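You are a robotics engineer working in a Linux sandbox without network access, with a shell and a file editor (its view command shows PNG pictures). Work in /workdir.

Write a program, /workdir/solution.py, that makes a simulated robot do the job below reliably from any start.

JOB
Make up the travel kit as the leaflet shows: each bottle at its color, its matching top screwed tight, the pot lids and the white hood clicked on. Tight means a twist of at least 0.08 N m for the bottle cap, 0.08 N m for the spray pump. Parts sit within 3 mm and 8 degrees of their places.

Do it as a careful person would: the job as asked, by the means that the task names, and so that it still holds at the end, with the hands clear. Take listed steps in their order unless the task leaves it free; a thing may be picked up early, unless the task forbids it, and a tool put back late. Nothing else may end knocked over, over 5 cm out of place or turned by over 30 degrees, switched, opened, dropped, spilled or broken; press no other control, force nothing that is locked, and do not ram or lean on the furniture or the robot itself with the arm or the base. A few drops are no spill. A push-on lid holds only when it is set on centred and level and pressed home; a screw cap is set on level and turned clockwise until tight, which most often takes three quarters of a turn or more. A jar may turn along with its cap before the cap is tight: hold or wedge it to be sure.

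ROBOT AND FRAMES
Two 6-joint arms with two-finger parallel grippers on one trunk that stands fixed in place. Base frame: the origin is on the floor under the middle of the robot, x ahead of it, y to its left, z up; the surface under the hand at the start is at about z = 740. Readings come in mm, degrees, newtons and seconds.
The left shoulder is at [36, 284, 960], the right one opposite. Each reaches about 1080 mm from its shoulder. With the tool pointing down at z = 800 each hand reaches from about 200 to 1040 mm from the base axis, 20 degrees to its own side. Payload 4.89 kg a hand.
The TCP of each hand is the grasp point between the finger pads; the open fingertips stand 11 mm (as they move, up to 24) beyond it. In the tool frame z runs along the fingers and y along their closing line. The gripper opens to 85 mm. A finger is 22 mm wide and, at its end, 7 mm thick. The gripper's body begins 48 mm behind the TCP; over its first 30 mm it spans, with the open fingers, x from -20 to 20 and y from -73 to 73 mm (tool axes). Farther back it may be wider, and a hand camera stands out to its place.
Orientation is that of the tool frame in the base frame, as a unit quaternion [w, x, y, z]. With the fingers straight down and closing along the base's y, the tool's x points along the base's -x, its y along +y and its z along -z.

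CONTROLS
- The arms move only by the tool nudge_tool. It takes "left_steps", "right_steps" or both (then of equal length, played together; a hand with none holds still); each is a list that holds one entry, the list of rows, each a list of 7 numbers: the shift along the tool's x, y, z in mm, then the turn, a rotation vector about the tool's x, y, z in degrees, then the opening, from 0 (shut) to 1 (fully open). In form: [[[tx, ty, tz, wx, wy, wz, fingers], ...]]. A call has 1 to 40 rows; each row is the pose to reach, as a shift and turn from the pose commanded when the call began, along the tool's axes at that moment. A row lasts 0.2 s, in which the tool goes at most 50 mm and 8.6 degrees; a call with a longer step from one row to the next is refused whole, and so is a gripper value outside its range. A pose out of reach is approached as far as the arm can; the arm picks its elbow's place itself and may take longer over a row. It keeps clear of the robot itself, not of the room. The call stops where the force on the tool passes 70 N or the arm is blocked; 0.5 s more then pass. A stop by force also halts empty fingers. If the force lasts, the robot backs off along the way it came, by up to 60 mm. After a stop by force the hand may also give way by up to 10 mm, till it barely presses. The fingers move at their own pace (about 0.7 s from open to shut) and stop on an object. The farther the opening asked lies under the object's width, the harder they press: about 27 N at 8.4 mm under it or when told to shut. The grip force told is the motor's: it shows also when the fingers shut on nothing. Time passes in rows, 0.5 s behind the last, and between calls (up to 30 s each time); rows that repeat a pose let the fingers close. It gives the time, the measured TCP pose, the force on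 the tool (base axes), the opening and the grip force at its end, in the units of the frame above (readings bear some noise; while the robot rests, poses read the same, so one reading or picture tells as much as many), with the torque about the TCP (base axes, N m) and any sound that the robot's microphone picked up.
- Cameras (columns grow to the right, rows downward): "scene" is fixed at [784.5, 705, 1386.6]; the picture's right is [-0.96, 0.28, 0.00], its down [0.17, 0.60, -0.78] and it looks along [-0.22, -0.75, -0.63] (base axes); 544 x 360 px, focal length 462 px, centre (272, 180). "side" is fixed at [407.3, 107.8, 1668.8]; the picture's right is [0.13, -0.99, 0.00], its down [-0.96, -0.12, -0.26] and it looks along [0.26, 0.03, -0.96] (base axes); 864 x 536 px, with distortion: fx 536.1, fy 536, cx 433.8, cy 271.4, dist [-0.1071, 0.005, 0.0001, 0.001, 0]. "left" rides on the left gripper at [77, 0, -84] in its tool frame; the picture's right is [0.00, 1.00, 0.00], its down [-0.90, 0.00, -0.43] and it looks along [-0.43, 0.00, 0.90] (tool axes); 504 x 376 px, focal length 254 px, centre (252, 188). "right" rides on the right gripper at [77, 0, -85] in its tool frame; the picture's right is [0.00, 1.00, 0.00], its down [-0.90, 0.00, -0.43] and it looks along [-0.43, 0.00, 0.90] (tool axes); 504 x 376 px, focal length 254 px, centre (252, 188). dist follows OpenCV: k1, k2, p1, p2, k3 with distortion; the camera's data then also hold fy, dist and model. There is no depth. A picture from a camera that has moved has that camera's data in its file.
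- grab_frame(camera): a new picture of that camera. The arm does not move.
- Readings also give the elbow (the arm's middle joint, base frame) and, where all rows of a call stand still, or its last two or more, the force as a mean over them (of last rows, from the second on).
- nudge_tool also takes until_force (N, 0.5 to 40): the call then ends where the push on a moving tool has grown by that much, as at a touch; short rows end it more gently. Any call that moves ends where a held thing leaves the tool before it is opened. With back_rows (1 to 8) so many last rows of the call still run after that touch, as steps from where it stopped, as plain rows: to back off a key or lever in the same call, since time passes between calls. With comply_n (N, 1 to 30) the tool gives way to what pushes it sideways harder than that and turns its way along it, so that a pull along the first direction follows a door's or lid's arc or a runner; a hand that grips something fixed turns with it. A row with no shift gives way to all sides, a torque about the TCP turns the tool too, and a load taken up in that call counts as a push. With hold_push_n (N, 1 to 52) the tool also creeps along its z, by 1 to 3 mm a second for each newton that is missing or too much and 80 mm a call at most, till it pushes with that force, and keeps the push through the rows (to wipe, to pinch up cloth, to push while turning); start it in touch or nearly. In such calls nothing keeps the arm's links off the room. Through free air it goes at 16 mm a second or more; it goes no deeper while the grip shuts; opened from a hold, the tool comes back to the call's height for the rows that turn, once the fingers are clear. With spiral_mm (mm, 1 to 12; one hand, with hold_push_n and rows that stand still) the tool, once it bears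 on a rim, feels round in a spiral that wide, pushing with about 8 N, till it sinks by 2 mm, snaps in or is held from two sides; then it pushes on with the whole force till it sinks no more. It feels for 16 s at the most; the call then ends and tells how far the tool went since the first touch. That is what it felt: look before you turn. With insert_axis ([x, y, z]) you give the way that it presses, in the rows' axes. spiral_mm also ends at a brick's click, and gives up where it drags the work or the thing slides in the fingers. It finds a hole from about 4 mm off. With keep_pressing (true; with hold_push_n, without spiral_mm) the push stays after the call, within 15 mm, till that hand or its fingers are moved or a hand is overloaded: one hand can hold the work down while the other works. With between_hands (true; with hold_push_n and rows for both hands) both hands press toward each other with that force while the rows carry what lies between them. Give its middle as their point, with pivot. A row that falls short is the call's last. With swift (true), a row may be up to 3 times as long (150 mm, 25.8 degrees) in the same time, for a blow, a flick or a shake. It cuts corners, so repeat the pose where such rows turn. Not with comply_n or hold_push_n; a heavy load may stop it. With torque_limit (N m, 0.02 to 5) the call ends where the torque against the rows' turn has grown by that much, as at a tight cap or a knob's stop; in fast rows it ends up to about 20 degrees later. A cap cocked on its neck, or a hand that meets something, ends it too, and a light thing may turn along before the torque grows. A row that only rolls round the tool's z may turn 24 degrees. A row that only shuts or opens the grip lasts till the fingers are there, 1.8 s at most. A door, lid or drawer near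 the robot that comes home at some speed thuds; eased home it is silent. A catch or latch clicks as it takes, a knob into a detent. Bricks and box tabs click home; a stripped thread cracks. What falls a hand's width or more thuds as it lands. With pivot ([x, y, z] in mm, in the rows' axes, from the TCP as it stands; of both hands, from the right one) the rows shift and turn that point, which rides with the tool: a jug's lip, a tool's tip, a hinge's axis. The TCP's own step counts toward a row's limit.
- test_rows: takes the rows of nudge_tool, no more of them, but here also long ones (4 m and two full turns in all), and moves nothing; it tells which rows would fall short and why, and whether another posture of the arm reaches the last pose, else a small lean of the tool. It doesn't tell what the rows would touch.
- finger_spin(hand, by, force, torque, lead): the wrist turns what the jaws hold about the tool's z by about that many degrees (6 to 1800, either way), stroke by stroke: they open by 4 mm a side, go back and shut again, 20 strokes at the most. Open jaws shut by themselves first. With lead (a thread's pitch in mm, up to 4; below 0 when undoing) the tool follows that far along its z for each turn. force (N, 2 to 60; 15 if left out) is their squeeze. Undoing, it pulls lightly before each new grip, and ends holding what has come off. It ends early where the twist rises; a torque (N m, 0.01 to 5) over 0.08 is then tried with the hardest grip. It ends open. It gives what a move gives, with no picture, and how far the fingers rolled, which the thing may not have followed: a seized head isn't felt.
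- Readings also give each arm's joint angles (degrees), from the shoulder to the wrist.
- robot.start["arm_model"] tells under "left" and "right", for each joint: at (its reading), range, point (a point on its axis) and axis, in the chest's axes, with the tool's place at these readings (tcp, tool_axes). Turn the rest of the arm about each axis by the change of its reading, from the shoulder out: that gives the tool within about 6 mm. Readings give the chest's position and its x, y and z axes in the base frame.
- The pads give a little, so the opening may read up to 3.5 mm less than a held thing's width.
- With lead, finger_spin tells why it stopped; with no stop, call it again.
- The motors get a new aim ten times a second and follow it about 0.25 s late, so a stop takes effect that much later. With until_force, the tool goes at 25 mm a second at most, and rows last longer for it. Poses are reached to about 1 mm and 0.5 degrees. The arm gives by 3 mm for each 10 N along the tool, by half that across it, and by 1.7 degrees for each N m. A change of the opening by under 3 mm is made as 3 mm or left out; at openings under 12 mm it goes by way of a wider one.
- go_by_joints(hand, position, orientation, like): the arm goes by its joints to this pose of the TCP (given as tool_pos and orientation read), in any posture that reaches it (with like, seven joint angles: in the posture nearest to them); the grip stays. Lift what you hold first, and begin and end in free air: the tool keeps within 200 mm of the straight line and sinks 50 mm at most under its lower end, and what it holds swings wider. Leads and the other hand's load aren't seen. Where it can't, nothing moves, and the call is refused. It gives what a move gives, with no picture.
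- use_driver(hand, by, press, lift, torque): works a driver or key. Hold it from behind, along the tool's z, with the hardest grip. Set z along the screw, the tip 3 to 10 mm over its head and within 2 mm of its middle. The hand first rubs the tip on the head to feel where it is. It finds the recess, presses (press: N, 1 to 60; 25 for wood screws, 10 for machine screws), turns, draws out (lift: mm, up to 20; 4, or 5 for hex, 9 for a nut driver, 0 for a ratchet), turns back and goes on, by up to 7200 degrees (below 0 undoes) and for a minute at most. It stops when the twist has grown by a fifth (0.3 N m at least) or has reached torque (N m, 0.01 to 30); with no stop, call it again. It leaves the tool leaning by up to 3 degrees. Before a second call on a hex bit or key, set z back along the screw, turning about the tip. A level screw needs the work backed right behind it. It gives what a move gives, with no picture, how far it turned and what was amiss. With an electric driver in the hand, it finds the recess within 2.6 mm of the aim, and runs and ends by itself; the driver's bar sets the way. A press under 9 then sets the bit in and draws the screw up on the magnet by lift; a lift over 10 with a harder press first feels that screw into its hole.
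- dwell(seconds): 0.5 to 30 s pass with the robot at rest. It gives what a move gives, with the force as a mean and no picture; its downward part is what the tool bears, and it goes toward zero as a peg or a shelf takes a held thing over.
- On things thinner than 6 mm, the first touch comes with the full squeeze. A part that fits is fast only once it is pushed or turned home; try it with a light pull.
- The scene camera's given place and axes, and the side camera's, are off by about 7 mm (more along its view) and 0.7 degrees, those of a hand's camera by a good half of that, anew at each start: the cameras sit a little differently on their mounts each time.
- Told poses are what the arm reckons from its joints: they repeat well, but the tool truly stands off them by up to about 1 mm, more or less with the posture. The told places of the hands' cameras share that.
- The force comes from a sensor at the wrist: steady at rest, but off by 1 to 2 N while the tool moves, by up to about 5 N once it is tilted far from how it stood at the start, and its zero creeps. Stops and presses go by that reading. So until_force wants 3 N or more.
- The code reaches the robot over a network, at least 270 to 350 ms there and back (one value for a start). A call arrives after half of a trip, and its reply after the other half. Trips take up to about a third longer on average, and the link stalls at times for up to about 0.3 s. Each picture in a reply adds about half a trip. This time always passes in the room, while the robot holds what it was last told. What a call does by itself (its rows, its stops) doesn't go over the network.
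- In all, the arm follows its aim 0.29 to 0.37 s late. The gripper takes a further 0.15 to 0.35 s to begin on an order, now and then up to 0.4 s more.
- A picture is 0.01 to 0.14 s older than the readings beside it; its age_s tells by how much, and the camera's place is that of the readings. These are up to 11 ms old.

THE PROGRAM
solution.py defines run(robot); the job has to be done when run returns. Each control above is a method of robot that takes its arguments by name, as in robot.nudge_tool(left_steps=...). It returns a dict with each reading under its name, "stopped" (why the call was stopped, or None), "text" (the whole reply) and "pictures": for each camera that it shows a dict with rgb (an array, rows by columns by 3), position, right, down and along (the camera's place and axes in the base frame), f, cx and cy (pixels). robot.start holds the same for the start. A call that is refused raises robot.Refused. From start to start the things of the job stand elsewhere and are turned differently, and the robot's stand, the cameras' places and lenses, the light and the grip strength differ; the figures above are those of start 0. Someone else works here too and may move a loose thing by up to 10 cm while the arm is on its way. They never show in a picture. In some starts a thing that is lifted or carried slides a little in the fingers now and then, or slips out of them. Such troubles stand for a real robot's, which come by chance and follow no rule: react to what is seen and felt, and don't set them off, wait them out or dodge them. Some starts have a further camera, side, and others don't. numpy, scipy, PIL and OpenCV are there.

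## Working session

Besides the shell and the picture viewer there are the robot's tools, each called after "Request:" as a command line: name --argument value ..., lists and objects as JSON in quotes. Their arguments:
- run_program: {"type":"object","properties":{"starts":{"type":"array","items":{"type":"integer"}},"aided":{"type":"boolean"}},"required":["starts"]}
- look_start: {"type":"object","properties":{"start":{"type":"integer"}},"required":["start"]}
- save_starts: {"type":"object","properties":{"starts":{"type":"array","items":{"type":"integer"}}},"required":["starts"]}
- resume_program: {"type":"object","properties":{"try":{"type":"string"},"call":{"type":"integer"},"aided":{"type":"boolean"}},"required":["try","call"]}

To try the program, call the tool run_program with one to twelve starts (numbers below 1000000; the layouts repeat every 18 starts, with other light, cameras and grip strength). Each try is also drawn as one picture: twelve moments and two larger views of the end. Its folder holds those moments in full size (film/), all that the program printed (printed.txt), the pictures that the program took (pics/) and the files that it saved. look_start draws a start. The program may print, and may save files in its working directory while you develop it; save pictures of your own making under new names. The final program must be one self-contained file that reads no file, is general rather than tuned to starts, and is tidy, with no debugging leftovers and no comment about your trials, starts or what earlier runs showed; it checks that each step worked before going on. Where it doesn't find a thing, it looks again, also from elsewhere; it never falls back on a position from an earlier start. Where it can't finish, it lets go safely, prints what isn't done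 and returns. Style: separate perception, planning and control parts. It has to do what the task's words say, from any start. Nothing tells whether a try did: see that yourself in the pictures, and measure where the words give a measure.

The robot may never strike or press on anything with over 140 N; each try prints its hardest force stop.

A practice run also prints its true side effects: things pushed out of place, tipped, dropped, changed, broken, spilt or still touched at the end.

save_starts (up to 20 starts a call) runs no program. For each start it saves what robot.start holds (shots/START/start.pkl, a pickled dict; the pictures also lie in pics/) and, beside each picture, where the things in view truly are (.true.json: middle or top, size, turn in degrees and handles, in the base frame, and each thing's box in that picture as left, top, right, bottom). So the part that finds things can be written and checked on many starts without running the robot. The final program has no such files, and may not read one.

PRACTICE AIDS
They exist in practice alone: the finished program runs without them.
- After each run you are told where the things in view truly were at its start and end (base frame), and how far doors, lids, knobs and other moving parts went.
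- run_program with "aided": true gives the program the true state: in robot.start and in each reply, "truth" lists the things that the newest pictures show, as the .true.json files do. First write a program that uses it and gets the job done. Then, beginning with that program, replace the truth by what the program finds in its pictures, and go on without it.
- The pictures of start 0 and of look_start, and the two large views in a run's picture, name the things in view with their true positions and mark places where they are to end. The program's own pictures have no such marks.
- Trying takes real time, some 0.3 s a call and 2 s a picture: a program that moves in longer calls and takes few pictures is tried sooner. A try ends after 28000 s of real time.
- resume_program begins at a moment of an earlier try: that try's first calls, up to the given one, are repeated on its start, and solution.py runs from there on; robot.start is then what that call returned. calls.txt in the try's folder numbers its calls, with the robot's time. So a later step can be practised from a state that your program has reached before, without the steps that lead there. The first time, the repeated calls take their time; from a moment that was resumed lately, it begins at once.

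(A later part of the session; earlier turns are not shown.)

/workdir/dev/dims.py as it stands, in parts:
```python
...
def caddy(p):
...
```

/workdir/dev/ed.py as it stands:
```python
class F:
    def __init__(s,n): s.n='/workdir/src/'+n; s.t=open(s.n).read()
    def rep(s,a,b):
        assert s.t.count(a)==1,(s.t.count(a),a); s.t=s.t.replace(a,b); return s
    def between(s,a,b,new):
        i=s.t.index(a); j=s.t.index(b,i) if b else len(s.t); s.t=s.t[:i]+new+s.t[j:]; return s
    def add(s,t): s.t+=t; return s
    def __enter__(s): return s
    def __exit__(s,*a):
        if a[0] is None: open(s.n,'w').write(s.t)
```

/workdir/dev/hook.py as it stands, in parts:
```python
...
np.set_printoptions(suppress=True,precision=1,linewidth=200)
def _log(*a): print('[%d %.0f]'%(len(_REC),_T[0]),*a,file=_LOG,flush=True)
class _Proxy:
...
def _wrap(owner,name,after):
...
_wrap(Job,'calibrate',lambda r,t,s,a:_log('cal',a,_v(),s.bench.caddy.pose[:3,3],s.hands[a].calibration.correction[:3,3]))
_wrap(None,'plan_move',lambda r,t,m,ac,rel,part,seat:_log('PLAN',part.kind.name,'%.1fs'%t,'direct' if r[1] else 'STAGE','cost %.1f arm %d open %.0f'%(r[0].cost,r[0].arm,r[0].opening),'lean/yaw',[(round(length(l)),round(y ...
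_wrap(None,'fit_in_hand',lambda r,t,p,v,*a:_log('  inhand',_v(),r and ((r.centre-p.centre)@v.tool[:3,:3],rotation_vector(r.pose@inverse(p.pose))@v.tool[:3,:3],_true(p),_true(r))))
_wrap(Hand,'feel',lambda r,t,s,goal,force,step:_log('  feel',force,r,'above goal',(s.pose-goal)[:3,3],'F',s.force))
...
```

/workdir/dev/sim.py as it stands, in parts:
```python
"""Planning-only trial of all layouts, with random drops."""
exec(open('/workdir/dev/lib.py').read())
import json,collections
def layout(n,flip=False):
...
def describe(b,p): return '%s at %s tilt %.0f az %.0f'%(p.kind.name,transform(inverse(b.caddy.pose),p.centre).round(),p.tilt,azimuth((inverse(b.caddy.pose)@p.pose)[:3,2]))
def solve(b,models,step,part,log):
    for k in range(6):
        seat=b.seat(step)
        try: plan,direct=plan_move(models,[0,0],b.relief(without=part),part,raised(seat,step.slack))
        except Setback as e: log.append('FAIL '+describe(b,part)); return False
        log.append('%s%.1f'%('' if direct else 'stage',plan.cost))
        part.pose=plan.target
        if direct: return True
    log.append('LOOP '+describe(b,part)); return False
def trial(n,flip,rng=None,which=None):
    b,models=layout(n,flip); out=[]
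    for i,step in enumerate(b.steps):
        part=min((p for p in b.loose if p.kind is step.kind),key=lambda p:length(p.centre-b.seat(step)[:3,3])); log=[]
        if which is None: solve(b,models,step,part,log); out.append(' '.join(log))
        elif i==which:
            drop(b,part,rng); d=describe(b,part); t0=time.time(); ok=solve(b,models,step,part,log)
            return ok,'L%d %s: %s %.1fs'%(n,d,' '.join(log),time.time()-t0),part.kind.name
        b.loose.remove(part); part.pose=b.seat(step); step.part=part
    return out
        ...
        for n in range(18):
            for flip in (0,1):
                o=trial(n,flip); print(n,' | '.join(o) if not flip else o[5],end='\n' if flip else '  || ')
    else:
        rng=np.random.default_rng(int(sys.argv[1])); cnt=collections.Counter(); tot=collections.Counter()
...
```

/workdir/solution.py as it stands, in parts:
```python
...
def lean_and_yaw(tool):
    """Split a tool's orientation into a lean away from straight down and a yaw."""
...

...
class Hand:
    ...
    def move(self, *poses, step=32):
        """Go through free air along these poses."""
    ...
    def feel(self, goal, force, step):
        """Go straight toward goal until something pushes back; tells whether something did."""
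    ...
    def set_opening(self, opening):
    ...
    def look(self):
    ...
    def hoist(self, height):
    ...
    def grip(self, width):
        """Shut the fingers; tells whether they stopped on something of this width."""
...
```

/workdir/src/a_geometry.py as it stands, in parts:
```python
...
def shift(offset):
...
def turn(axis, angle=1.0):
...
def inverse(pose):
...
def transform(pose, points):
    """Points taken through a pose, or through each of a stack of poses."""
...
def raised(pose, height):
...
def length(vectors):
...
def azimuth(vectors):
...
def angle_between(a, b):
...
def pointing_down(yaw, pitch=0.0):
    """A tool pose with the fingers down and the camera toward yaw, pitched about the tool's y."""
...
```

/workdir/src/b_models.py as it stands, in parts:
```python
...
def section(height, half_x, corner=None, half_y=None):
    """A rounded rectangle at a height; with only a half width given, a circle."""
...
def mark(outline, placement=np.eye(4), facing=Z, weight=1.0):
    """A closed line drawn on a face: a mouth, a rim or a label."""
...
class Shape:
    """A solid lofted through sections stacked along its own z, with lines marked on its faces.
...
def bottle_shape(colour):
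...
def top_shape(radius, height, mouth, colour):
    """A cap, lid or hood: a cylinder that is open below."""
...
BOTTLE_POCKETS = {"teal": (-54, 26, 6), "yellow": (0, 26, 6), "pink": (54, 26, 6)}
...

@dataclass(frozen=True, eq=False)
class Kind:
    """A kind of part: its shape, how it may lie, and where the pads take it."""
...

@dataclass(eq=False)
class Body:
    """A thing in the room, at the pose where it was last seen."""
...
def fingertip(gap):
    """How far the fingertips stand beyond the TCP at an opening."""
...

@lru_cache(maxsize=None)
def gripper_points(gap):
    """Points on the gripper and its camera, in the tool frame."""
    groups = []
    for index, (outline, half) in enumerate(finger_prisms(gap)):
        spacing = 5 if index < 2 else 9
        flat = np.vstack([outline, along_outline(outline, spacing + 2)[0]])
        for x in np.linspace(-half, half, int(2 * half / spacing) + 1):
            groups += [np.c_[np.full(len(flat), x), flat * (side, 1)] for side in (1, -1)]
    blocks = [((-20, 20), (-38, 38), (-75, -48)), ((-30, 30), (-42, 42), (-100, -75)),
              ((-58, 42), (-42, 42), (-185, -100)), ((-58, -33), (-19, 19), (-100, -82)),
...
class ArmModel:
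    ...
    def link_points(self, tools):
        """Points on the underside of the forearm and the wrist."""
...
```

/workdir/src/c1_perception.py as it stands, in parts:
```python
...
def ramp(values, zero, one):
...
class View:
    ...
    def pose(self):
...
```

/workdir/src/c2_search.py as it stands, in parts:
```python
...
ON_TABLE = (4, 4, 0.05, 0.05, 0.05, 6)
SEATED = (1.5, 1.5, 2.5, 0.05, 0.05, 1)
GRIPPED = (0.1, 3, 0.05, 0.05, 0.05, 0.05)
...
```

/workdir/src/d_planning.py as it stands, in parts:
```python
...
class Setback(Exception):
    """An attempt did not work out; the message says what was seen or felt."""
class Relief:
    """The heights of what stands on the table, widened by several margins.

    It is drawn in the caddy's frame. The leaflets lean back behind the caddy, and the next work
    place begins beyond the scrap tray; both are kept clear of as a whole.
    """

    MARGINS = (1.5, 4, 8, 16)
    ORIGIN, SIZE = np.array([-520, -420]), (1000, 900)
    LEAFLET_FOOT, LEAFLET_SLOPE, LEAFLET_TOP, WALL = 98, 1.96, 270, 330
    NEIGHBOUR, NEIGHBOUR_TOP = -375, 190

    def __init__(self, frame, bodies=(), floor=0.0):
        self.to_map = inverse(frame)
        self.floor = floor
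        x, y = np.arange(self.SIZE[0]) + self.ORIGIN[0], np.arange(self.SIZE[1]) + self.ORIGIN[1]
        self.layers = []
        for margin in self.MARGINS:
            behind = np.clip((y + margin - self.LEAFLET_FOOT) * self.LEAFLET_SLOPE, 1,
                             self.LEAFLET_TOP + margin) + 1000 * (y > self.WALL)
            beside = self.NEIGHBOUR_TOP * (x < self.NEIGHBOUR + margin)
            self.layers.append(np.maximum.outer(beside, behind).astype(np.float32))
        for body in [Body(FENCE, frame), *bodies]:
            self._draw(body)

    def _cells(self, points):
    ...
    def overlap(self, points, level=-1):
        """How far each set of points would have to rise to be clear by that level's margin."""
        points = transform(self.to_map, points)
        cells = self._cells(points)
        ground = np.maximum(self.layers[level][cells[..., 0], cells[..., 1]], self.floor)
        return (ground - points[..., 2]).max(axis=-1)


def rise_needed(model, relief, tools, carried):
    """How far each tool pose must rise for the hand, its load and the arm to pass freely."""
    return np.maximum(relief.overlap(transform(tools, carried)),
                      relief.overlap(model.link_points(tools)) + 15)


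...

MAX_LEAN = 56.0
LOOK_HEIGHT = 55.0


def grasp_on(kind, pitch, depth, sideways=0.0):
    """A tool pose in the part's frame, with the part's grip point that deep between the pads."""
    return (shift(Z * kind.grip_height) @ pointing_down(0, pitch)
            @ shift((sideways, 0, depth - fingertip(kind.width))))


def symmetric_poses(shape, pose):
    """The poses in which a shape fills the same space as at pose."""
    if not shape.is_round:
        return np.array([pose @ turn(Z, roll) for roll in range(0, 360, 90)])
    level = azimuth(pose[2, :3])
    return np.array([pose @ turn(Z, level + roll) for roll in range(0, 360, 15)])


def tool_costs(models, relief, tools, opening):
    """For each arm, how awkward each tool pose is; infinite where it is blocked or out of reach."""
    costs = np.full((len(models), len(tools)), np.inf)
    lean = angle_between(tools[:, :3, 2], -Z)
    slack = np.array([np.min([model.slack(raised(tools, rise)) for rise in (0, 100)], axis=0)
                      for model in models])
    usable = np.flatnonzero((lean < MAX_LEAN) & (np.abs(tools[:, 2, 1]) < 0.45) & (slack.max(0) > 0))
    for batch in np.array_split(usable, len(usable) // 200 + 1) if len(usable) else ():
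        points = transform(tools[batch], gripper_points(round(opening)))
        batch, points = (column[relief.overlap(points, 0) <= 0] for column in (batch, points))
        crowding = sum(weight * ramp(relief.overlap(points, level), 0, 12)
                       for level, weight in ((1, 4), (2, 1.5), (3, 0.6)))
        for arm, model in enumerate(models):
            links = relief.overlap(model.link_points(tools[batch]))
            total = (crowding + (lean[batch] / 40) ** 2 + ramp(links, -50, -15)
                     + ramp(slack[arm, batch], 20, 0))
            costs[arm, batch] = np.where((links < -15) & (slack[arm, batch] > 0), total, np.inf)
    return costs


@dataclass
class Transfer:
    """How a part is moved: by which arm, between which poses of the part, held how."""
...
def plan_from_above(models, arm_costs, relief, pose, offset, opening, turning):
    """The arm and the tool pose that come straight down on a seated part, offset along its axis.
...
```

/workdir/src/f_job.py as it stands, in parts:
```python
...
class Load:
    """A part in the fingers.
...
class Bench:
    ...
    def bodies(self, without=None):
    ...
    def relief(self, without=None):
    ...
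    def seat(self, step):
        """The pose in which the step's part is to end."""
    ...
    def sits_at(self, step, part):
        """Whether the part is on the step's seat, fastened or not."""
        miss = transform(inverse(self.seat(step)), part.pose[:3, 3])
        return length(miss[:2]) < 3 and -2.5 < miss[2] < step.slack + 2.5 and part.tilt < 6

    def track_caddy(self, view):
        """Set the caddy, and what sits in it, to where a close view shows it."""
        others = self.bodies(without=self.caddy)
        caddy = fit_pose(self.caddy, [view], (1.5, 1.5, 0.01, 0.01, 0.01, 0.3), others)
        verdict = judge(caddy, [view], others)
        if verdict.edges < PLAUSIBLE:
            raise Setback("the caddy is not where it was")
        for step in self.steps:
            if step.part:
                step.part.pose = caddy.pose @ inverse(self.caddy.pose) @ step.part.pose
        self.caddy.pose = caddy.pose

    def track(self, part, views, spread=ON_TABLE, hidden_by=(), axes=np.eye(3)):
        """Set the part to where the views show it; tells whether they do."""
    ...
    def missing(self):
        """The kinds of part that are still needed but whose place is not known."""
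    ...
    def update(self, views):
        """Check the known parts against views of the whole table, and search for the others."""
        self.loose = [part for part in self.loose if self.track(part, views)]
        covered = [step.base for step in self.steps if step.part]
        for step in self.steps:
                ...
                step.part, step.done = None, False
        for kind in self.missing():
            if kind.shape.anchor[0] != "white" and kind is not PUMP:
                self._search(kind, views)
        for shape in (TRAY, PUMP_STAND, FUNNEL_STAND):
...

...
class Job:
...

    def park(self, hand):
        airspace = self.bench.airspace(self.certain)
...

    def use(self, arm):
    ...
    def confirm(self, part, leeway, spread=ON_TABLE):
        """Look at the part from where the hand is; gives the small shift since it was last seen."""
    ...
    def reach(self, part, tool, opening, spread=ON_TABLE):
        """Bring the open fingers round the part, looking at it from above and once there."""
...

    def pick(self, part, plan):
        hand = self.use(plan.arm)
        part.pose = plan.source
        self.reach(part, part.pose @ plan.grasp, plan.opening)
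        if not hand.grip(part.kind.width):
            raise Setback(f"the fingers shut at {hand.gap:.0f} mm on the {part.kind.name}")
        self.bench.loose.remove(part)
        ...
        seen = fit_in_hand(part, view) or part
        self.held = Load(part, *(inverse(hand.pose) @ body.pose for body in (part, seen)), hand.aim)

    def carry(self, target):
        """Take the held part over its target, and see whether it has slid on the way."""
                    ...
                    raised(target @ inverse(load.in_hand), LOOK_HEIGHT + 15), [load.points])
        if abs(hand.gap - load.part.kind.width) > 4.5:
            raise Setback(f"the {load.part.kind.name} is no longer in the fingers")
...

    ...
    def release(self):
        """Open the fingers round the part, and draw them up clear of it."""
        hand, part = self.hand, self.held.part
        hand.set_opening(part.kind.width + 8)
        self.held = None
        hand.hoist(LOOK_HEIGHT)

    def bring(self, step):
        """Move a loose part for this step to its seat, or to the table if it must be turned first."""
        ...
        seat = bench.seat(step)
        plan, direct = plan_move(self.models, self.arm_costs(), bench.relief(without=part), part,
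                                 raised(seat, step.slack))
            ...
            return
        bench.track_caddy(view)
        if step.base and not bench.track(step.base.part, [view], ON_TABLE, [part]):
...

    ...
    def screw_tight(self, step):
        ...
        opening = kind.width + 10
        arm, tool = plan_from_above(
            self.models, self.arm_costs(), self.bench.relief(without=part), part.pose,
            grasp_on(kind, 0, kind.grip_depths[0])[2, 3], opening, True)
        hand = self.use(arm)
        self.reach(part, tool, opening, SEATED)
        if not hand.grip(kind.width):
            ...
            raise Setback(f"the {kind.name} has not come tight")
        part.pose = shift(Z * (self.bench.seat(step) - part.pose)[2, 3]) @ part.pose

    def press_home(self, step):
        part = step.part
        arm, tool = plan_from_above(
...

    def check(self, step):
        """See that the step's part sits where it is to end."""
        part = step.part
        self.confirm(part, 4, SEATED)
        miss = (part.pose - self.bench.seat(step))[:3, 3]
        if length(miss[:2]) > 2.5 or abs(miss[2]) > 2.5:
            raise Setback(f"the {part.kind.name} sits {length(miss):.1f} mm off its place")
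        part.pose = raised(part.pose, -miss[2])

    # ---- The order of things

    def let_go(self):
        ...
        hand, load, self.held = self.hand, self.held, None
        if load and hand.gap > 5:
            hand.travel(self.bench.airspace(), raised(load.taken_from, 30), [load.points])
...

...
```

```bash
cd /workdir; cp -r src /tmp/src_v1; cat > /tmp/e.py <<'EOF'
import sys; sys.path.insert(0,'/workdir/dev')
from ed import F
with F('b_models.py') as f:
    f.between('@dataclass(frozen=True, eq=False)\nclass Kind','@dataclass(eq=False)\nclass Body','''@dataclass(frozen=True)
class Hold:
    """A stretch of a part's axis where the pads can pinch it, and the part's width there."""
    low: float
    high: float
    width: float


@dataclass(frozen=True, eq=False)
class Kind:
    """A kind of part: its shape, the tilts at which it rests, and its holds, the main one first."""
    name: str
    shape: Shape
    tilts: tuple
    holds: tuple
    stands_firm: bool = True

    @property
    def width(self):
        return self.holds[0].width


BOTTLES = {colour: Kind(f"{colour} bottle", bottle_shape(colour), (0, 90),
                        (Hold(0, 61, 34), Hold(68, 78, 20))) for colour in BOTTLE_POCKETS}
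CAPS = {colour: Kind(f"{colour} cap", top_shape(13.05, 16.6, 10.8, colour), (0, 90, 180),
                     (Hold(0, 16.6, 26.6),)) for colour in ("teal", "yellow")}
PUMP = Kind("spray pump", Shape(
    [section(h, r) for h, r in ((0, 1.5), (38.5, 1.5), (45, 3.5), (52, 3.5), (52, 13.2),
                                (68.5, 13.2), (68.5, 9.3), (74.5, 9.3), (74.5, 6.5), (87.5, 6.5))],
    ["white"] * 3 + ["pink"] * 3 + ["white"] * 3),
    (90,), (Hold(52, 68.5, 26.6), Hold(76, 87.5, 13.2), Hold(0, 38, 3.5)), False)
HOOD = Kind("hood", top_shape(12, 23.6, 10, "white"), (0, 90, 180), (Hold(0, 23.6, 24.1),))
POT = Kind("pot", Shape(
    [section(0, 18.55), section(20, 18.55), section(20, 17.15), section(26.6, 17.15)],
    "white", [mark(section(26.6, 14.2))]), (0, 90, 180), (Hold(0, 20, 37.1),))
LID = Kind("pot lid", top_shape(19.55, 12, 17.5, "blue"), (0, 90, 180), (Hold(0, 12, 39.5),))
FUNNEL = Kind("funnel", Shape(
    [section(0, 4), section(17, 4), section(33, 16.7), section(44, 17.5)], "orange",
    [mark(section(44, 16), weight=0.7)]), (0, 69, 86, 180), (Hold(33, 44, 35),), False)


''')
    f.rep('''@lru_cache(maxsize=None)
def gripper_points''','''@lru_cache(maxsize=None)
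def finger_ends(gap):
    """The corners of the fingers' outer ends, in the tool frame."""
    tip = fingertip(gap)
    return np.array([(x, side * (gap / 2 + y), tip - back) for x in (-11, 11) for side in (1, -1)
                     for y, back in ((0, 0), (7.5, 0), (14, 9))])


@lru_cache(maxsize=None)
def gripper_points''')
with F('d_planning.py') as f:
    f.rep('* self.LEAFLET_SLOPE, 1,','* self.LEAFLET_SLOPE, self.TABLE,')
    f.rep('''    MARGINS = (1.5, 4, 8, 16)
''','''    MARGINS, TABLE = (1.5, 4, 8, 16), 1.5
''')
    f.rep('''

def rise_needed(''','''
    def room(self, spots):
        """How far the bare table reaches round each spot."""
        bare = np.uint8(self.layers[0] <= self.TABLE)
        cells = self._cells(transform(self.to_map, spots))
        return cv2.distanceTransform(bare, cv2.DIST_L2, 5)[cells[:, 0], cells[:, 1]]


def rise_needed(''')
    s=f.s if hasattr(f,'s') else None
import re
p='/workdir/src/d_planning.py'; s=open(p).read()
s=s[:s.index('MAX_LEAN = 56.0')]+'''MAX_LEAN = 56.0
LOOK_HEIGHT = 55.0
SPARE_AREA = ((-320, 185), (-170, 50))


@lru_cache(maxsize=None)
def grasps_on(shape, hold):
    """Tool poses in a part's frame that pinch the hold and nothing wider, and how poor each is."""
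    tip, span = fingertip(hold.width), hold.high - hold.low
    pitches = [pitch for pitch in range(-180, 180, 5) if pitch % 15 == 0 or 30 < pitch % 90 < 60]
    heights = np.arange(hold.low - 8, hold.high + 8, 2 if span < 30 else 4)
    places = np.array([shift((x, 0, z)) for x in range(-12, 13, 2) for z in heights])
    turns = np.array([pointing_down(0, pitch) @ shift(-Z * tip) for pitch in pitches])
    poses = (places[:, None] @ turns).reshape(-1, 4, 4)
    axis = np.linspace(hold.low, hold.high, 40)
    x, _, z = transform(inverse(poses), axis[:, None] * Z).T
    pinched = (np.abs(x) < 9) & (z < tip - 2) & (z > tip - 36)
    count = pinched.sum(axis=0) + 1e-6
    contact = span * count / len(axis)
    costs = (14 / contact + (np.sum(x * pinched, axis=0) / count / 7) ** 2
             + np.abs(axis @ pinched / count - shape.middle[2]) / 60)
    x, y, z = transform(inverse(poses), shape.coarse_skin).T
    too_wide = (np.abs(x) < 14) & (z < tip + 3) & (np.abs(y) > hold.width / 2 + 0.5)
    too_deep = (np.abs(x) < 23) & (z < tip - 42)
    good = (contact > 3.5) & ~np.any(too_wide | too_deep, axis=0)
    return poses[good], costs[good]


def symmetric_poses(shape, pose):
    """The poses in which a shape fills the same space as at pose."""
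    if not shape.is_round:
        return np.array([pose @ turn(Z, roll) for roll in range(0, 360, 90)])
    level = azimuth(pose[2, :3])
    return np.array([pose @ turn(Z, level + roll) for roll in range(0, 360, 15)])


def resting_places(relief, part, tilt):
    """Poses at this tilt on the freest spots of the table."""
    grid = itertools.product(*(range(low, high + 1, 10) for low, high in SPARE_AREA), [0.0])
    spots = transform(inverse(relief.to_map), np.array(list(grid)))
    room = relief.room(spots) - length(part.shape.corners[:, :2]).max()
    room -= part.shape.height / 2 * np.sin(np.radians(tilt))
    merit = np.minimum(room, 45) - length(spots - part.centre) / 20
    chosen = []
    for index in np.argsort(-merit):
        if room[index] > 2 and all(length(spots[index] - other) > 45 for other in chosen):
            chosen.append(spots[index])
    leaning = turn(Y, tilt) @ shift(-part.shape.middle)
    rise = -transform(leaning, part.shape.corners)[:, 2].min()
    yaws = range(0, 360, 30) if tilt < 150 else range(0, 360, 45)
    return np.array([shift(spot + Z * rise) @ turn(Z, yaw) @ leaning
                     for spot in chosen[:4] for yaw in yaws]).reshape(-1, 4, 4)


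@dataclass
class Transfer:
    """How a part is moved: by which arm, between which poses of the part, held how."""
    cost: float
    arm: int
    part: Body
    source: np.ndarray
    target: np.ndarray
    grasp: np.ndarray
    width: float
    opening: float
    to_seat: bool = False


class GraspPlanner:
    """Chooses the arm and the grasp for one part among the other things on the table."""

    def __init__(self, models, arm_costs, frame, bodies, part):
        self.models, self.arm_costs, self.frame = models, np.array(arm_costs), frame
        self.part, self.others = part, [body for body in bodies if body is not part]
        self.relief = Relief(frame, self.others)

    def _rough_costs(self, tools, width, opening):
        """The cost of each tool pose's lean; infinite where the fingers' ends have no room."""
        lean = angle_between(tools[..., :3, 2], -Z)
        usable = (lean < MAX_LEAN) & (np.abs(tools[..., 2, 1]) < 0.45)
        ends = np.vstack([finger_ends(width), finger_ends(opening)])
        usable[usable] = self.relief.overlap(transform(tools[usable], ends), 0) <= 0
        return np.where(usable, (lean / 40) ** 2, np.inf)

    def _costs(self, tools, width, opening):
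        """For each arm, how awkward each tool pose is; infinite where blocked or out of reach."""
        shape, tools = tools.shape[:-2], tools.reshape(-1, 4, 4)
        costs = np.tile(self._rough_costs(tools, width, opening), (len(self.models), 1))
        for arm_costs, model in zip(costs, self.models):
            usable = np.isfinite(arm_costs)
            slack = np.minimum(*(model.slack(raised(tools[usable], rise)) for rise in (0, 100)))
            links = self.relief.overlap(model.link_points(tools[usable]))
            arm_costs[usable] += np.where((slack > 0) & (links < -15),
                                          ramp(slack, 20, 0) + ramp(links, -50, -15), np.inf)
        usable = np.flatnonzero(np.isfinite(costs.min(axis=0)))
        for batch in np.array_split(usable, len(usable) // 200 + 1):
            points = transform(tools[batch], gripper_points(round(opening)))
            costs[:, batch] += self.relief.crowding(points)
        return costs.reshape(len(costs), *shape)

    def _camera_costs(self, tools):
        """The camera is best on the side away from the leaflet, where it looks at the caddy."""
        return 0.5 * (1 + tools[..., :3, 0] @ self.frame[:3, 1])

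    def _best_of(self, grasps, grasp_costs, width, sources, targets, target_costs):
        openings = (width + 15, width + 8)
        picks = np.concatenate([self._costs(sources[:, None] @ grasps, width, opening) + 1.2 * rank
                                for rank, opening in enumerate(openings)], axis=1)
        usable = np.isfinite(picks.min(axis=(0, 1)))
        if not usable.any():
            return None
        picks, grasps, tools = picks[..., usable], grasps[usable], targets[:, None] @ grasps[usable]
        places = self._costs(tools, width, openings[1]) + self._camera_costs(tools) + target_costs
        totals = (picks.min(axis=1) + places.min(axis=1) + self.arm_costs[:, None]
                  + grasp_costs[usable])
        arm, best = np.unravel_index(totals.argmin(), totals.shape)
        if np.isinf(totals[arm, best]):
            return None
        rank, source = divmod(picks[arm, :, best].argmin(), len(sources))
        return Transfer(totals[arm, best], arm, self.part, sources[source],
                        targets[places[arm, :, best].argmin()], grasps[best], width, openings[rank])

    def transfer(self, targets, hold, steepest=180, target_costs=0.0):
        """The least awkward way to one of the target poses by this hold, or None.

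        steepest limits the angle between the fingers and the part's axis.
        """
        sources = symmetric_poses(self.part.shape, self.part.pose)
        grasps, costs = grasps_on(self.part.shape, hold)
        bounds = np.where(angle_between(grasps[:, :3, 2], -Z) <= steepest + 1, costs, np.inf)
        for poses in (sources, targets):
            usable = np.isfinite(bounds)
            bounds[usable] += self._rough_costs(poses[:, None] @ grasps[usable], hold.width,
                                                hold.width + 8).min(axis=0, initial=np.inf)
        order = np.argsort(bounds)[:np.isfinite(bounds).sum()]
        if len(order) > 200:
            order = order[np.unique(np.geomspace(1, len(order), 260).astype(int)) - 1]
        best = None
        for first in range(0, len(order), 12):
            batch = order[first:first + 12]
            if best and best.cost < bounds[batch[0]] + self.arm_costs[best.arm] + 2.5:
                break
            plan = self._best_of(grasps[batch], costs[batch], hold.width, sources, targets,
                                 np.reshape(target_costs, (-1, 1)))
            if plan and (not best or plan.cost < best.cost):
                best = plan
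        return best

    def _ease_of_righting(self, poses):
        """How awkward it would be to take the part, lying at each pose, with leaning fingers."""
        hold = self.part.kind.holds[0]
        grasps = np.array([shift(Z * (hold.low + hold.high) / 2) @ pointing_down(0, pitch)
                           @ shift(-Z * (fingertip(hold.width) + 2)) for pitch in (-45, 45)])
        tools = np.array([symmetric_poses(self.part.shape, pose)[:, None] @ grasps for pose in poses])
        return self._costs(tools, hold.width, hold.width + 15).min(axis=(0, 2, 3))

    def to_table(self, tilt, holds, for_righting=False):
        """A transfer to a free spot of the table, where the part is to rest at this tilt."""
        targets = resting_places(self.relief, self.part, tilt)
        costs = self._ease_of_righting(targets) if for_righting and len(targets) else 0.0
        plans = (self.transfer(targets, hold, target_costs=costs) for hold in holds)
        return next(filter(None, plans), None)

    def progress(self, seat):
        """A transfer to the seat, or else to the table in a posture or place nearer to that."""
        kind, tilt = self.part.kind, self.part.tilt
        seats, main = symmetric_poses(kind.shape, seat), kind.holds[0]
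        plan = self.transfer(seats, main, 20 if kind.stands_firm else MAX_LEAN)
        if not plan and kind.stands_firm:
            if upright := self.to_table(0, [main]):
                return upright
            plan = self.transfer(seats, main)
        if plan:
            return replace(plan, to_seat=True)
        lying = [rest for rest in kind.tilts if 0 < rest < 180]
        if tilt > 20:
            plan = self.to_table(min(lying, key=lambda rest: abs(rest - tilt)),
                                 kind.holds if 60 < tilt < 120 else [main], True)
        return plan or self.set_aside()

    def set_aside(self):
        """A transfer to a freer spot that leaves the part's posture as it is."""
        kind, tilt = self.part.kind, self.part.tilt
        return self.to_table(min(kind.tilts, key=lambda rest: abs(rest - tilt)), kind.holds[:1])

    def from_above(self, offset, opening, turning):
        """The arm and the tool pose that come straight down on the part, offset along its axis."""
        tools = np.array([shift(self.part.pose[:3, 3] + Z * offset) @ pointing_down(yaw)
                          for yaw in range(0, 360, 15)])
        costs = self._costs(tools, opening, opening) + self._camera_costs(tools)
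        costs += self.arm_costs[:, None]
        if turning:
            costs += np.nan_to_num([np.abs(model.solve(tools)[0][:, -1]) / 100
                                    for model in self.models])
        arm, best = np.unravel_index(costs.argmin(), costs.shape)
        if np.isinf(costs[arm, best]):
            raise Setback(f"there is no room for the hand above the {self.part.kind.name}")
        return arm, tools[best]


def plan_move(planner_for, part, seat, loose):
    """The next transfer on the part's way to its seat; if it is hemmed in, one of a neighbour."""
    plan = planner_for(part).progress(seat)
    neighbours = [other for other in loose if other is not part
                  and length(other.centre - part.centre) < part.shape.radius + 75]
    for other in sorted(neighbours, key=lambda other: length(other.centre - part.centre)):
        plan = plan or planner_for(other).set_aside()
    if not plan:
        raise Setback(f"the {part.kind.name} cannot be taken as it lies")
    return plan
'''
s=s.replace('''        points = transform(self.to_map, points)
        cells = self._cells(points)
        ground = np.maximum(self.layers[level][cells[..., 0], cells[..., 1]], self.floor)
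        return (ground - points[..., 2]).max(axis=-1)
''','''        return self._overlaps(points, [level])[0]

    def crowding(self, points):
        """How close each set of points comes to things; infinite where it would touch them."""
        touch, *nearness = self._overlaps(points, range(len(self.MARGINS)))
        return np.where(touch > 0, np.inf, np.array([4, 1.5, 0.6]) @ ramp(np.array(nearness), 0, 12))

    def _overlaps(self, points, levels):
        points = transform(self.to_map, points)
        cells = self._cells(points) @ (self.SIZE[1], 1)
        return [(np.maximum(self.layers[level].take(cells), self.floor) - points[..., 2]).max(-1)
                for level in levels]
''')
open(p,'w').write(s)
s=open('/workdir/dev/sim.py').read()
a=s.index('def solve('); b=s.index('def trial(')
s=s[:a]+'''def solve(b,models,step,part,log):
    pf=lambda p:GraspPlanner(models,[0,0],b.caddy.pose,b.bodies(),p)
    for k in range(7):
        try: plan=plan_move(pf,part,raised(b.seat(step),step.slack),b.loose)
        except Setback as e: log.append('FAIL'); return False
        tipz=transform(plan.grasp,Z*fingertip(plan.width))
        plan.part.pose=plan.target
        log.append('%s%.1f'%('' if plan.to_seat else ('st%.0f/%.0f:'%(part.tilt,plan.width) if plan.part is part else 'aside:'),plan.cost)+('(%.0f,%.0f,%.0f)'%(tipz[0],tipz[2],angle_between(plan.grasp[:3,2],-Z)) if VERB else ''))
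        if plan.to_seat: return True
    log.append('LOOP'); return False
VERB=False
'''+s[b:]
s=s.replace('''            for flip in (0,1):
                o=trial(n,flip); print(n,' | '.join(o) if not flip else o[5],end='\\n' if flip else '  || ')''','''            VERB=n<2; t0=time.time(); print(n,' | '.join(trial(n,0)),'%.0fs'%(time.time()-t0),flush=True)''')
s=s.replace("return ok,'L%d %s: %s %.1fs'%(n,d,' '.join(log),time.time()-t0)","return ok,'L%d %s: %s %.0fs'%(n,d,' '.join(log),time.time()-t0)")
open('/workdir/dev/sim.py','w').write(s)
EOF
python3 /tmp/e.py; export OMP_NUM_THREADS=1 OPENBLAS_NUM_THREADS=1; time python3 dev/sim.py all
```

```text
0 1.3(0,36,0) | 1.3(0,36,0) | 1.3(0,36,0) | 1.8(0,2,0) | 1.8(2,2,0) | 6.7(-2,56,55) | 1.6(0,6,0) | 2.9(0,12,0) | 2.9(0,12,0) | 3.3(0,2,0) | 3.3(0,2,0) | 3.6(2,31,0) 3s
1 1.3(-4,40,15) | 1.3(0,36,0) | 1.3(0,36,0) | 1.8(0,2,0) | 1.8(2,2,0) | 6.3(-2,54,35) | 1.6(0,6,0) | 2.9(0,12,0) | 2.9(0,12,0) | 3.3(0,2,0) | 3.3(0,2,0) | 3.6(2,31,0) 2s
2 1.3 | 1.3 | 1.3 | 1.8 | 2.4 | 5.5 | 1.6 | 2.9 | 2.9 | 3.3 | 3.3 | 3.6 2s
3 0.9 | 1.3 | 1.3 | 1.8 | 2.4 | 2.9 | 1.6 | 2.9 | 2.9 | 3.3 | 3.3 | 3.6 2s
4 1.3 | 1.3 | 1.3 | 1.8 | 1.8 | st90/4:3.1 6.2 | 1.6 | 2.9 | 2.9 | 3.3 | 3.3 | 3.6 3s
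5 1.3 | 1.3 | 1.3 | 1.8 | 1.8 | 2.5 | 3.1 | 2.9 | 2.9 | 3.3 | 3.3 | 3.6 2s
6 1.4 | 1.3 | 1.3 | 1.8 | 1.8 | 2.5 | 1.6 | 2.9 | 2.9 | 3.3 | 3.3 | 3.6 2s
7 1.3 | 1.7 | 1.3 | 1.8 | 1.8 | 2.5 | 1.6 | 2.9 | 2.9 | 3.3 | 3.3 | 3.6 2s
8 1.1 | 1.3 | 1.5 | 3.2 | 1.8 | 6.1 | 1.9 | 2.9 | 2.9 | 3.3 | 3.3 | 3.6 2s
9 0.8 | 1.3 | 1.3 | 1.8 | 1.8 | 6.7 | 1.8 | 2.9 | 2.9 | 3.3 | 3.3 | 3.6 3s
10 0.8 | 1.3 | 1.3 | 1.8 | 3.0 | st90/27:9.8 6.2 | 1.9 | 2.9 | 2.9 | 3.3 | 3.3 | 3.6 3s
11 1.2 | 1.3 | 1.3 | 1.8 | 1.8 | 2.5 | 3.1 | 2.9 | 2.9 | 3.3 | 3.3 | 3.6 3s
12 0.9 | 1.3 | 1.3 | 1.8 | 1.8 | st90/4:3.6 6.4 | 2.2 | 2.9 | 2.9 | 3.3 | 3.3 | 3.6 3s
13 0.8 | 1.3 | 1.3 | 1.8 | 2.4 | 5.3 | 1.6 | 2.9 | 2.9 | 3.3 | 3.3 | 3.6 1s
14 0.9 | 1.3 | 1.3 | 1.8 | 1.8 | 6.1 | 1.6 | 2.9 | 2.9 | 3.3 | 3.3 | 3.6 1s
15 0.8 | 1.3 | 1.3 | 1.8 | 2.4 | st90/4:3.0 6.2 | 1.6 | 2.9 | 2.9 | 3.3 | 3.3 | 3.6 1s
16 1.3 | 1.3 | 1.3 | 1.8 | 1.8 | st90/27:3.3 6.2 | 2.2 | 2.9 | 2.9 | 3.3 | 3.3 | 3.6 2s
17 0.8 | 1.3 | 1.3 | 5.3 | 2.4 | 5.9 | 1.8 | 2.9 | 2.9 | 3.3 | 3.3 | 3.6 3s
real	0m41.943s
user	0m39.392s
sys	0m1.333s
```

```bash
cd /workdir; cat > /tmp/e.py <<'EOF'
import sys; sys.path.insert(0,'/workdir/dev')
from ed import F
with F('d_planning.py') as f:
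    f.rep('(1.5, 4, 8, 16), 1.5','(1.5, 4, 8, 16), 2.0')
    f.rep('np.arange(hold.low - 8, hold.high + 8,','np.arange(hold.low - 7.5, hold.high + 8,')
    f.rep('''    costs = (14 / contact + (np.sum(x * pinched, axis=0) / count / 7) ** 2
             + np.abs(axis @ pinched / count - shape.middle[2]) / 60)''','''    costs = (14 / contact + np.abs(np.sum(x * pinched, axis=0)) / count / 7
             + np.abs(axis @ pinched / count - shape.middle[2]) / 60
             + 0.7 * (np.abs(poses[:, 0, 2] * poses[:, 2, 2]) > 0.01))''')
    f.rep('''        plans = (self.transfer(targets, hold, target_costs=costs) for hold in holds)
        return next(filter(None, plans), None)''','''        plans = [self.transfer(targets, hold, target_costs=costs + 2 * (hold is not holds[0]))
                 for hold in holds]
        return min(filter(None, plans), key=lambda plan: plan.cost, default=None)''')
EOF
python3 /tmp/e.py; export OMP_NUM_THREADS=1 OPENBLAS_NUM_THREADS=1; (python3 dev/sim.py 1 150 > /tmp/s1.txt & python3 dev/sim.py 2 150 > /tmp/s2.txt; wait); tail -qn1 /tmp/s1.txt /tmp/s2.txt; cat /tmp/s1.txt /tmp/s2.txt | grep ^L | sort -k2,3 | cut -c1-130 | head -50
```

```text
{'yellow cap': 1, 'teal bottle': 1, 'pink bottle': 1, 'hood': 1} 4 of 150
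{'pink bottle': 3, 'teal bottle': 1, 'yellow bottle': 1, 'hood': 1} 6 of 150
L12 hood at [115.  85.  12.] tilt 90 az -22: FAIL 0s
L2 hood at [160.  64.  12.] tilt 90 az 47: FAIL 0s
L16 pink bottle at [-120.   29.   17.] tilt 90 az -89: FAIL 0s
L16 pink bottle at [-158.   43.   17.] tilt 90 az 117: FAIL 0s
L4 pink bottle at [-124.   58.   17.] tilt 90 az 59: FAIL 0s
L4 pink bottle at [-179.   46.   17.] tilt 90 az 85: FAIL 1s
L11 teal bottle at [-228.   24.   17.] tilt 90 az 83: aside:0.8 FAIL 0s
L9 teal bottle at [-179.   57.   17.] tilt 90 az 75: aside:1.0 aside:1.0 FAIL 1s
L14 yellow bottle at [-114.   12.   17.] tilt 90 az 84: aside:1.0 aside:1.6 aside:1.6 aside:1.6 aside:1.6 aside:1.6 aside:1.6 LOOP
L0 yellow cap at [107.  22.  13.] tilt 90 az -87: FAIL 0s
```

```bash
cd /workdir; cat > /tmp/a.py <<'EOF'
exec(open('/workdir/dev/sim.py').read().split("if __name__")[0])
def case(n,i,x,y,tilt,az):
    b,models=layout(n)
    for step in b.steps[:i]:
        part=min((p for p in b.loose if p.kind is step.kind),key=lambda p:length(p.centre-b.seat(step)[:3,3])); b.loose.remove(part); part.pose=b.seat(step); step.part=part
    step=b.steps[i]; part=[p for p in b.loose if p.kind is step.kind][0]
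    R=turn(Z,az)@turn(Y,tilt)@shift(-part.shape.middle); part.pose=b.caddy.pose@shift((x,y,-transform(R,part.shape.corners)[:,2].min()))@R
    g=GraspPlanner(models,[0,0],b.caddy.pose,b.bodies(),part)
    print(describe(b,part),[describe(b,o)[:32] for o in b.loose if length(o.centre-part.centre)<100 and o is not part])
    for hold in part.kind.holds:
        G,c=grasps_on(part.shape,hold); S=symmetric_poses(part.shape,part.pose); T=S[:,None]@G
        r=g._rough_costs(T,hold.width,hold.width+8); ok=np.isfinite(r); f=g._costs(T[ok][::3],hold.width,hold.width+8) if ok.any() else np.zeros((2,0))
        print('  hold',hold.width,len(G),'rough',ok.sum(),'full',np.isfinite(f).sum(1),end='')
    for t in (0,90):
        P=resting_places(g.relief,part,t); print('  places',t,len(P),np.isfinite(g._ease_of_righting(P)).sum() if t and len(P) else '',end='')
    print()
case(16,2,-158,43,90,117); case(4,2,-179,46,90,85); case(11,0,-228,24,90,83); case(9,0,-179,57,90,75); case(16,2,-120,29,90,-89); case(4,2,-124,58,90,59)
EOF
python3 /tmp/a.py
```

```text
pink bottle at [-158.   43.   17.] tilt 90 az 117 []
  hold 34 3228 rough 1987 full [177 255]  hold 20 161 rough 39 full [3 4]  places 0 48   places 90 0 
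pink bottle at [-179.   46.   17.] tilt 90 az 85 []
  hold 34 3228 rough 1987 full [325 272]  hold 20 161 rough 37 full [5 1]  places 0 48   places 90 0 
teal bottle at [-228.   24.   17.] tilt 90 az 83 ['pink bottle at [-153.  -33.   39']
  hold 34 3228 rough 0 full [0 0]  hold 20 161 rough 13 full [0 0]  places 0 48   places 90 0 
teal bottle at [-179.   57.   17.] tilt 90 az 75 ['yellow bottle at [-150.   -4.   ', 'pink bottle at [-138.   50.   39']
  hold 34 3228 rough 0 full [0 0]  hold 20 161 rough 0 full [0 0]  places 0 48   places 90 24 12
pink bottle at [-120.   29.   17.] tilt 90 az -89 []
  hold 34 3228 rough 146 full [1 0]  hold 20 161 rough 50 full [8 8]  places 0 48   places 90 0 
pink bottle at [-124.   58.   17.] tilt 90 az 59 []
  hold 34 3228 rough 1386 full [248 243]  hold 20 161 rough 0 full [0 0]  places 0 48   places 90 0 
```

```bash
cd /workdir; cat > /tmp/e.py <<'EOF'
import sys; sys.path.insert(0,'/workdir/dev')
from ed import F
with F('d_planning.py') as f:
    f.between('''    room = relief.room(spots) -''','''@dataclass
class Transfer''','''    room = relief.room(spots) - part.shape.radius
    merit = np.minimum(room, 45) - length(spots - part.centre) / 20
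    chosen = []
    for index in np.argsort(-merit):
        if room[index] > -10 and all(length(spots[index] - other) > 45 for other in chosen):
            chosen.append(spots[index])
    leaning = turn(Y, tilt) @ shift(-part.shape.middle)
    rise = -transform(leaning, part.shape.corners)[:, 2].min()
    poses = np.array([shift(spot + Z * rise) @ turn(Z, yaw) @ leaning
                      for spot in chosen[:5] for yaw in range(0, 360, 30)]).reshape(-1, 4, 4)
    return poses[relief.overlap(transform(poses, part.shape.coarse_skin), 1) < relief.TABLE + 1]


''')
p='/workdir/src/d_planning.py'; s=open(p).read()
s=s[:s.index('def plan_move(')]+'''def plan_move(planner, seat, loose):
    """The next transfer on the part's way to its seat; if it is hemmed in, one of a neighbour."""
    part = planner.part
    if plan := planner.progress(seat):
        return plan
    neighbours = sorted((other for other in loose if other is not part),
                        key=lambda other: length(other.centre - part.centre))
    for count in (1, 2, 3):
        if planner.about(part, without=neighbours[:count]).progress(seat):
            for other in neighbours[:count][::-1]:
                if plan := planner.about(other).set_aside():
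                    return plan
    raise Setback(f"the {part.kind.name} cannot be taken as it lies")
'''
s=s.replace('''    def _rough_costs(self''','''    def about(self, part, without=()):
        """A planner for this or another part, as if some things were not there."""
        bodies = [body for body in (self.part, *self.others) if body not in without]
        return GraspPlanner(self.models, self.arm_costs, self.frame, bodies, part)

    def _rough_costs(self''')
open(p,'w').write(s)
s=open('/workdir/dev/sim.py').read()
s=s.replace("plan_move(pf,part,raised","plan_move(pf(part),raised")
open('/workdir/dev/sim.py','w').write(s)
EOF
python3 /tmp/e.py; export OMP_NUM_THREADS=1 OPENBLAS_NUM_THREADS=1; (python3 dev/sim.py 1 240 > /tmp/s1.txt & python3 dev/sim.py 2 240 > /tmp/s2.txt; wait); tail -qn1 /tmp/s1.txt /tmp/s2.txt; cat /tmp/s1.txt /tmp/s2.txt | grep ^L | sort -k2,3 | cut -c1-130 | head -30
```

```text
{'yellow cap': 1, 'hood': 1} 2 of 240
{'teal bottle': 1, 'yellow bottle': 1, 'hood': 1, 'yellow cap': 1} 4 of 240
L12 hood at [115.  85.  12.] tilt 90 az -22: FAIL 1s
L2 hood at [160.  64.  12.] tilt 90 az 47: FAIL 2s
L11 teal bottle at [-228.   24.   17.] tilt 90 az 83: FAIL 1s
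L14 yellow bottle at [-114.   12.   17.] tilt 90 az 84: FAIL 0s
L0 yellow cap at [107.  22.  13.] tilt 90 az -87: FAIL 1s
L17 yellow cap at [186.  18.  13.] tilt 90 az -23: FAIL 2s
```

```bash
cd /workdir; cat > /tmp/e.py <<'EOF'
import sys; sys.path.insert(0,'/workdir/dev')
from ed import F
with F('b_models.py') as f:
    f.rep('''    """A stretch of a part's axis where the pads can pinch it, and the part's width there."""
    low: float
    high: float
    width: float
''','''    """A stretch of a part's axis, pinched across at its width there, or else by its two ends."""
    low: float
    high: float
    width: float
    by_ends: bool = False


def short_cylinder_holds(high, width, height=None):
    height = height or high
    return Hold(0, high, width), Hold(0, height, height, by_ends=True)
''')
    f.rep('(Hold(0, 16.6, 26.6),))','short_cylinder_holds(16.6, 26.6))')
    f.rep('(0, 90, 180), (Hold(0, 23.6, 24.1),))','(0, 90, 180),\n            short_cylinder_holds(23.6, 24.1))')
    f.rep('(Hold(0, 20, 37.1),))','short_cylinder_holds(20, 37.1, 26.6))')
    f.rep('(0, 90, 180), (Hold(0, 12, 39.5),))','(0, 90, 180),\n           short_cylinder_holds(12, 39.5))')
with F('d_planning.py') as f:
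    f.rep('''    pitches = [pitch''','''    if hold.by_ends:
        return np.array([shift(shape.middle) @ turn(X, side) @ shift(Z * (depth - tip))
                         for side in (90, -90) for depth in (6, 0)]), np.array([1.0, 2.0] * 2)
    pitches = [pitch''')
with F('f_job.py') as f:
    f.rep('''    part: Body
    in_hand: np.ndarray
    appearance''','''    part: Body
    width: float
    in_hand: np.ndarray
    appearance''')
    f.rep('''    def park(self, hand):''','''    def planner(self, part):
        return GraspPlanner(self.models, self.arm_costs(), self.bench.caddy.pose,
                            self.bench.bodies(), part)

    def park(self, hand):''')
    f.rep('''    def pick(self, part, plan):
        hand = self.use(plan.arm)
''','''    def pick(self, plan):
        hand, part = self.use(plan.arm), plan.part
''')
    f.rep('''        if not hand.grip(part.kind.width):
            raise Setback(f"the fingers shut at {hand.gap:.0f} mm on the {part.kind.name}")''','''        if not hand.grip(plan.width):
            raise Setback(f"the fingers shut at {hand.gap:.0f} mm on the {part.kind.name}")''')
    f.rep('''        self.held = Load(part, *(inverse(hand.pose) @ body.pose for body in (part, seen)), hand.aim)''','''        self.held = Load(part, plan.width, inverse(hand.pose) @ part.pose,
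                         inverse(hand.pose) @ seen.pose, hand.aim)''')
    f.rep('abs(hand.gap - load.part.kind.width) > 4.5','abs(hand.gap - load.width) > 4.5')
    f.rep('''        hand, part = self.hand, self.held.part
        hand.set_opening(part.kind.width + 8)
        self.held = None
        hand.hoist(LOOK_HEIGHT)''','''        self.hand.set_opening(max(self.held.width + 8, 12))
        self.held = None
        self.hand.hoist(LOOK_HEIGHT)''')
    f.between('''        plan, direct = plan_move(''','''        bench.track_caddy(view)''','''        plan = plan_move(self.planner(part), raised(seat, step.slack), bench.loose)
        self.pick(plan)
        view = self.carry(plan.target)
        if not plan.to_seat:
            self.put_down(plan.target)
            return
''')
    f.rep('''    def bring(self, step):''','''    def put_down(self, target):
        """Set the held part on the table, where it is loose again."""
        hand, load = self.hand, self.held
        tool = target @ inverse(load.in_hand)
        hand.move(raised(tool, hand.aim[2, 3] - tool[2, 3]), raised(tool, 15))
        hand.feel(raised(tool, -6), 3.5, 1.5)
        self.release()
        load.part.pose = target
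        if self.bench.track(load.part, [hand.look()]):
            self.bench.loose.append(load.part)
        else:
            self.certain = False

    def bring(self, step):''')
    f.between('''        arm, tool = plan_from_above(
            self.models, self.arm_costs(), self.bench.relief(without=part), part.pose,
            grasp_on''','''        hand = self.use(arm)
        self.reach(''','''        arm, tool = self.planner(part).from_above(
            kind.holds[0].low + 3 + fingertip(kind.width), opening, True)
''')
    f.between('''        arm, tool = plan_from_above(''','''        hand = self.use(arm)
        hand.opening = part''','''        arm, tool = self.planner(part).from_above(part.shape.height + fingertip(0), 0, False)
''')
    f.rep('hand.gap > 5:','hand.gap > 1.5:')
    f.rep('(1.5, 1.5, 0.01, 0.01, 0.01, 0.3)','(1.5, 1.5, 0.01, 0.01, 0.01, 0.1)')
    f.between('''    def check(self, step):''','''    # ---- The order''','''    def check(self, step):
        """See that the step's part sits where it is to end."""
        part = step.part
        part.pose = raised(part.pose, (self.bench.seat(step) - part.pose)[2, 3])
        self.confirm(part, 6, SEATED)
        if not self.bench.sits_at(step, part):
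            raise Setback(f"the {part.kind.name} sits off its place")

''')
    f.rep('''        part.pose = shift(Z * (self.bench.seat(step) - part.pose)[2, 3]) @ part.pose

    def press_home''','''
    def press_home''')
    f.rep('''        part.pose = shift(Z * (self.bench.seat(step) - part.pose)[2, 3]) @ part.pose
''','')
    f.rep('return length(miss[:2]) < 3 and','return length(miss[:2]) < 4 and')
    f.between('''        for step in self.steps:
            if step.part and step not in covered''','''        for kind in self.missing():
            if kind.shape''','''        for step in self.steps:
            if step.part and step not in covered and not (
                    self.track(step.part, views, SEATED) and self.sits_at(step, step.part)):
                step.part, step.done = None, False
''')
with F('c2_search.py') as f:
    f.rep('SEATED = (1.5, 1.5, 2.5, 0.05, 0.05, 1)','SEATED = (2, 2, 0.05, 0.05, 0.05, 1)')
s=open('/workdir/dev/hook.py').read()
a=s.index("_wrap(None,'plan_move'"); b=s.index("_wrap(None,'fit_in_hand'")
s=s[:a]+'''_wrap(None,'plan_move',lambda r,t,g,*a:_log('PLAN',r.part.kind.name,'%.1fs'%t,'direct' if r.to_seat else 'STAGE %.0f'%angle_between(r.target[:3,2],Z),'cost %.1f arm %d w %.0f open %.0f'%(r.cost,r.arm,r.width,r.opening),'lean/yaw',[(round(length(l)),round(y)) for l,y in (lean_and_yaw(p@r.grasp) for p in (r.source,r.target))],'tip',transform(r.grasp,Z*fingertip(r.width))))
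'''+s[b:]
s=s.replace("def _log(*a): print('[%d %.0f]'%(len(_REC),_T[0]),*a,file=_LOG,flush=True)","def _log(*a): print('[%d %.0f]'%(len(_REC),_T[0]),*[str(x).replace('array','') for x in a],file=_LOG,flush=True)")
open('/workdir/dev/hook.py','w').write(s)
EOF
python3 /tmp/e.py; export OMP_NUM_THREADS=1 OPENBLAS_NUM_THREADS=1; (python3 dev/sim.py 1 240 > /tmp/s1.txt & python3 dev/sim.py 2 240 > /tmp/s2.txt; wait); tail -qn1 /tmp/s1.txt /tmp/s2.txt; cat /tmp/s1.txt /tmp/s2.txt | grep ^L | sort -k2,3 | cut -c1-130 | head -30; python3 dev/build.py dev/hook.py; python3 -m pyflakes solution.py 2>&1 | head
```

```text
{'yellow cap': 1, 'hood': 1} 2 of 240
{'teal bottle': 1, 'yellow bottle': 1, 'hood': 1, 'yellow cap': 1} 4 of 240
L12 hood at [115.  85.  12.] tilt 90 az -22: FAIL 1s
L2 hood at [160.  64.  12.] tilt 90 az 47: FAIL 2s
L11 teal bottle at [-228.   24.   17.] tilt 90 az 83: FAIL 1s
L14 yellow bottle at [-114.   12.   17.] tilt 90 az 84: FAIL 1s
L0 yellow cap at [107.  22.  13.] tilt 90 az -87: FAIL 2s
L17 yellow cap at [186.  18.  13.] tilt 90 az -23: FAIL 2s
python3.13: No module named pyflakes
```

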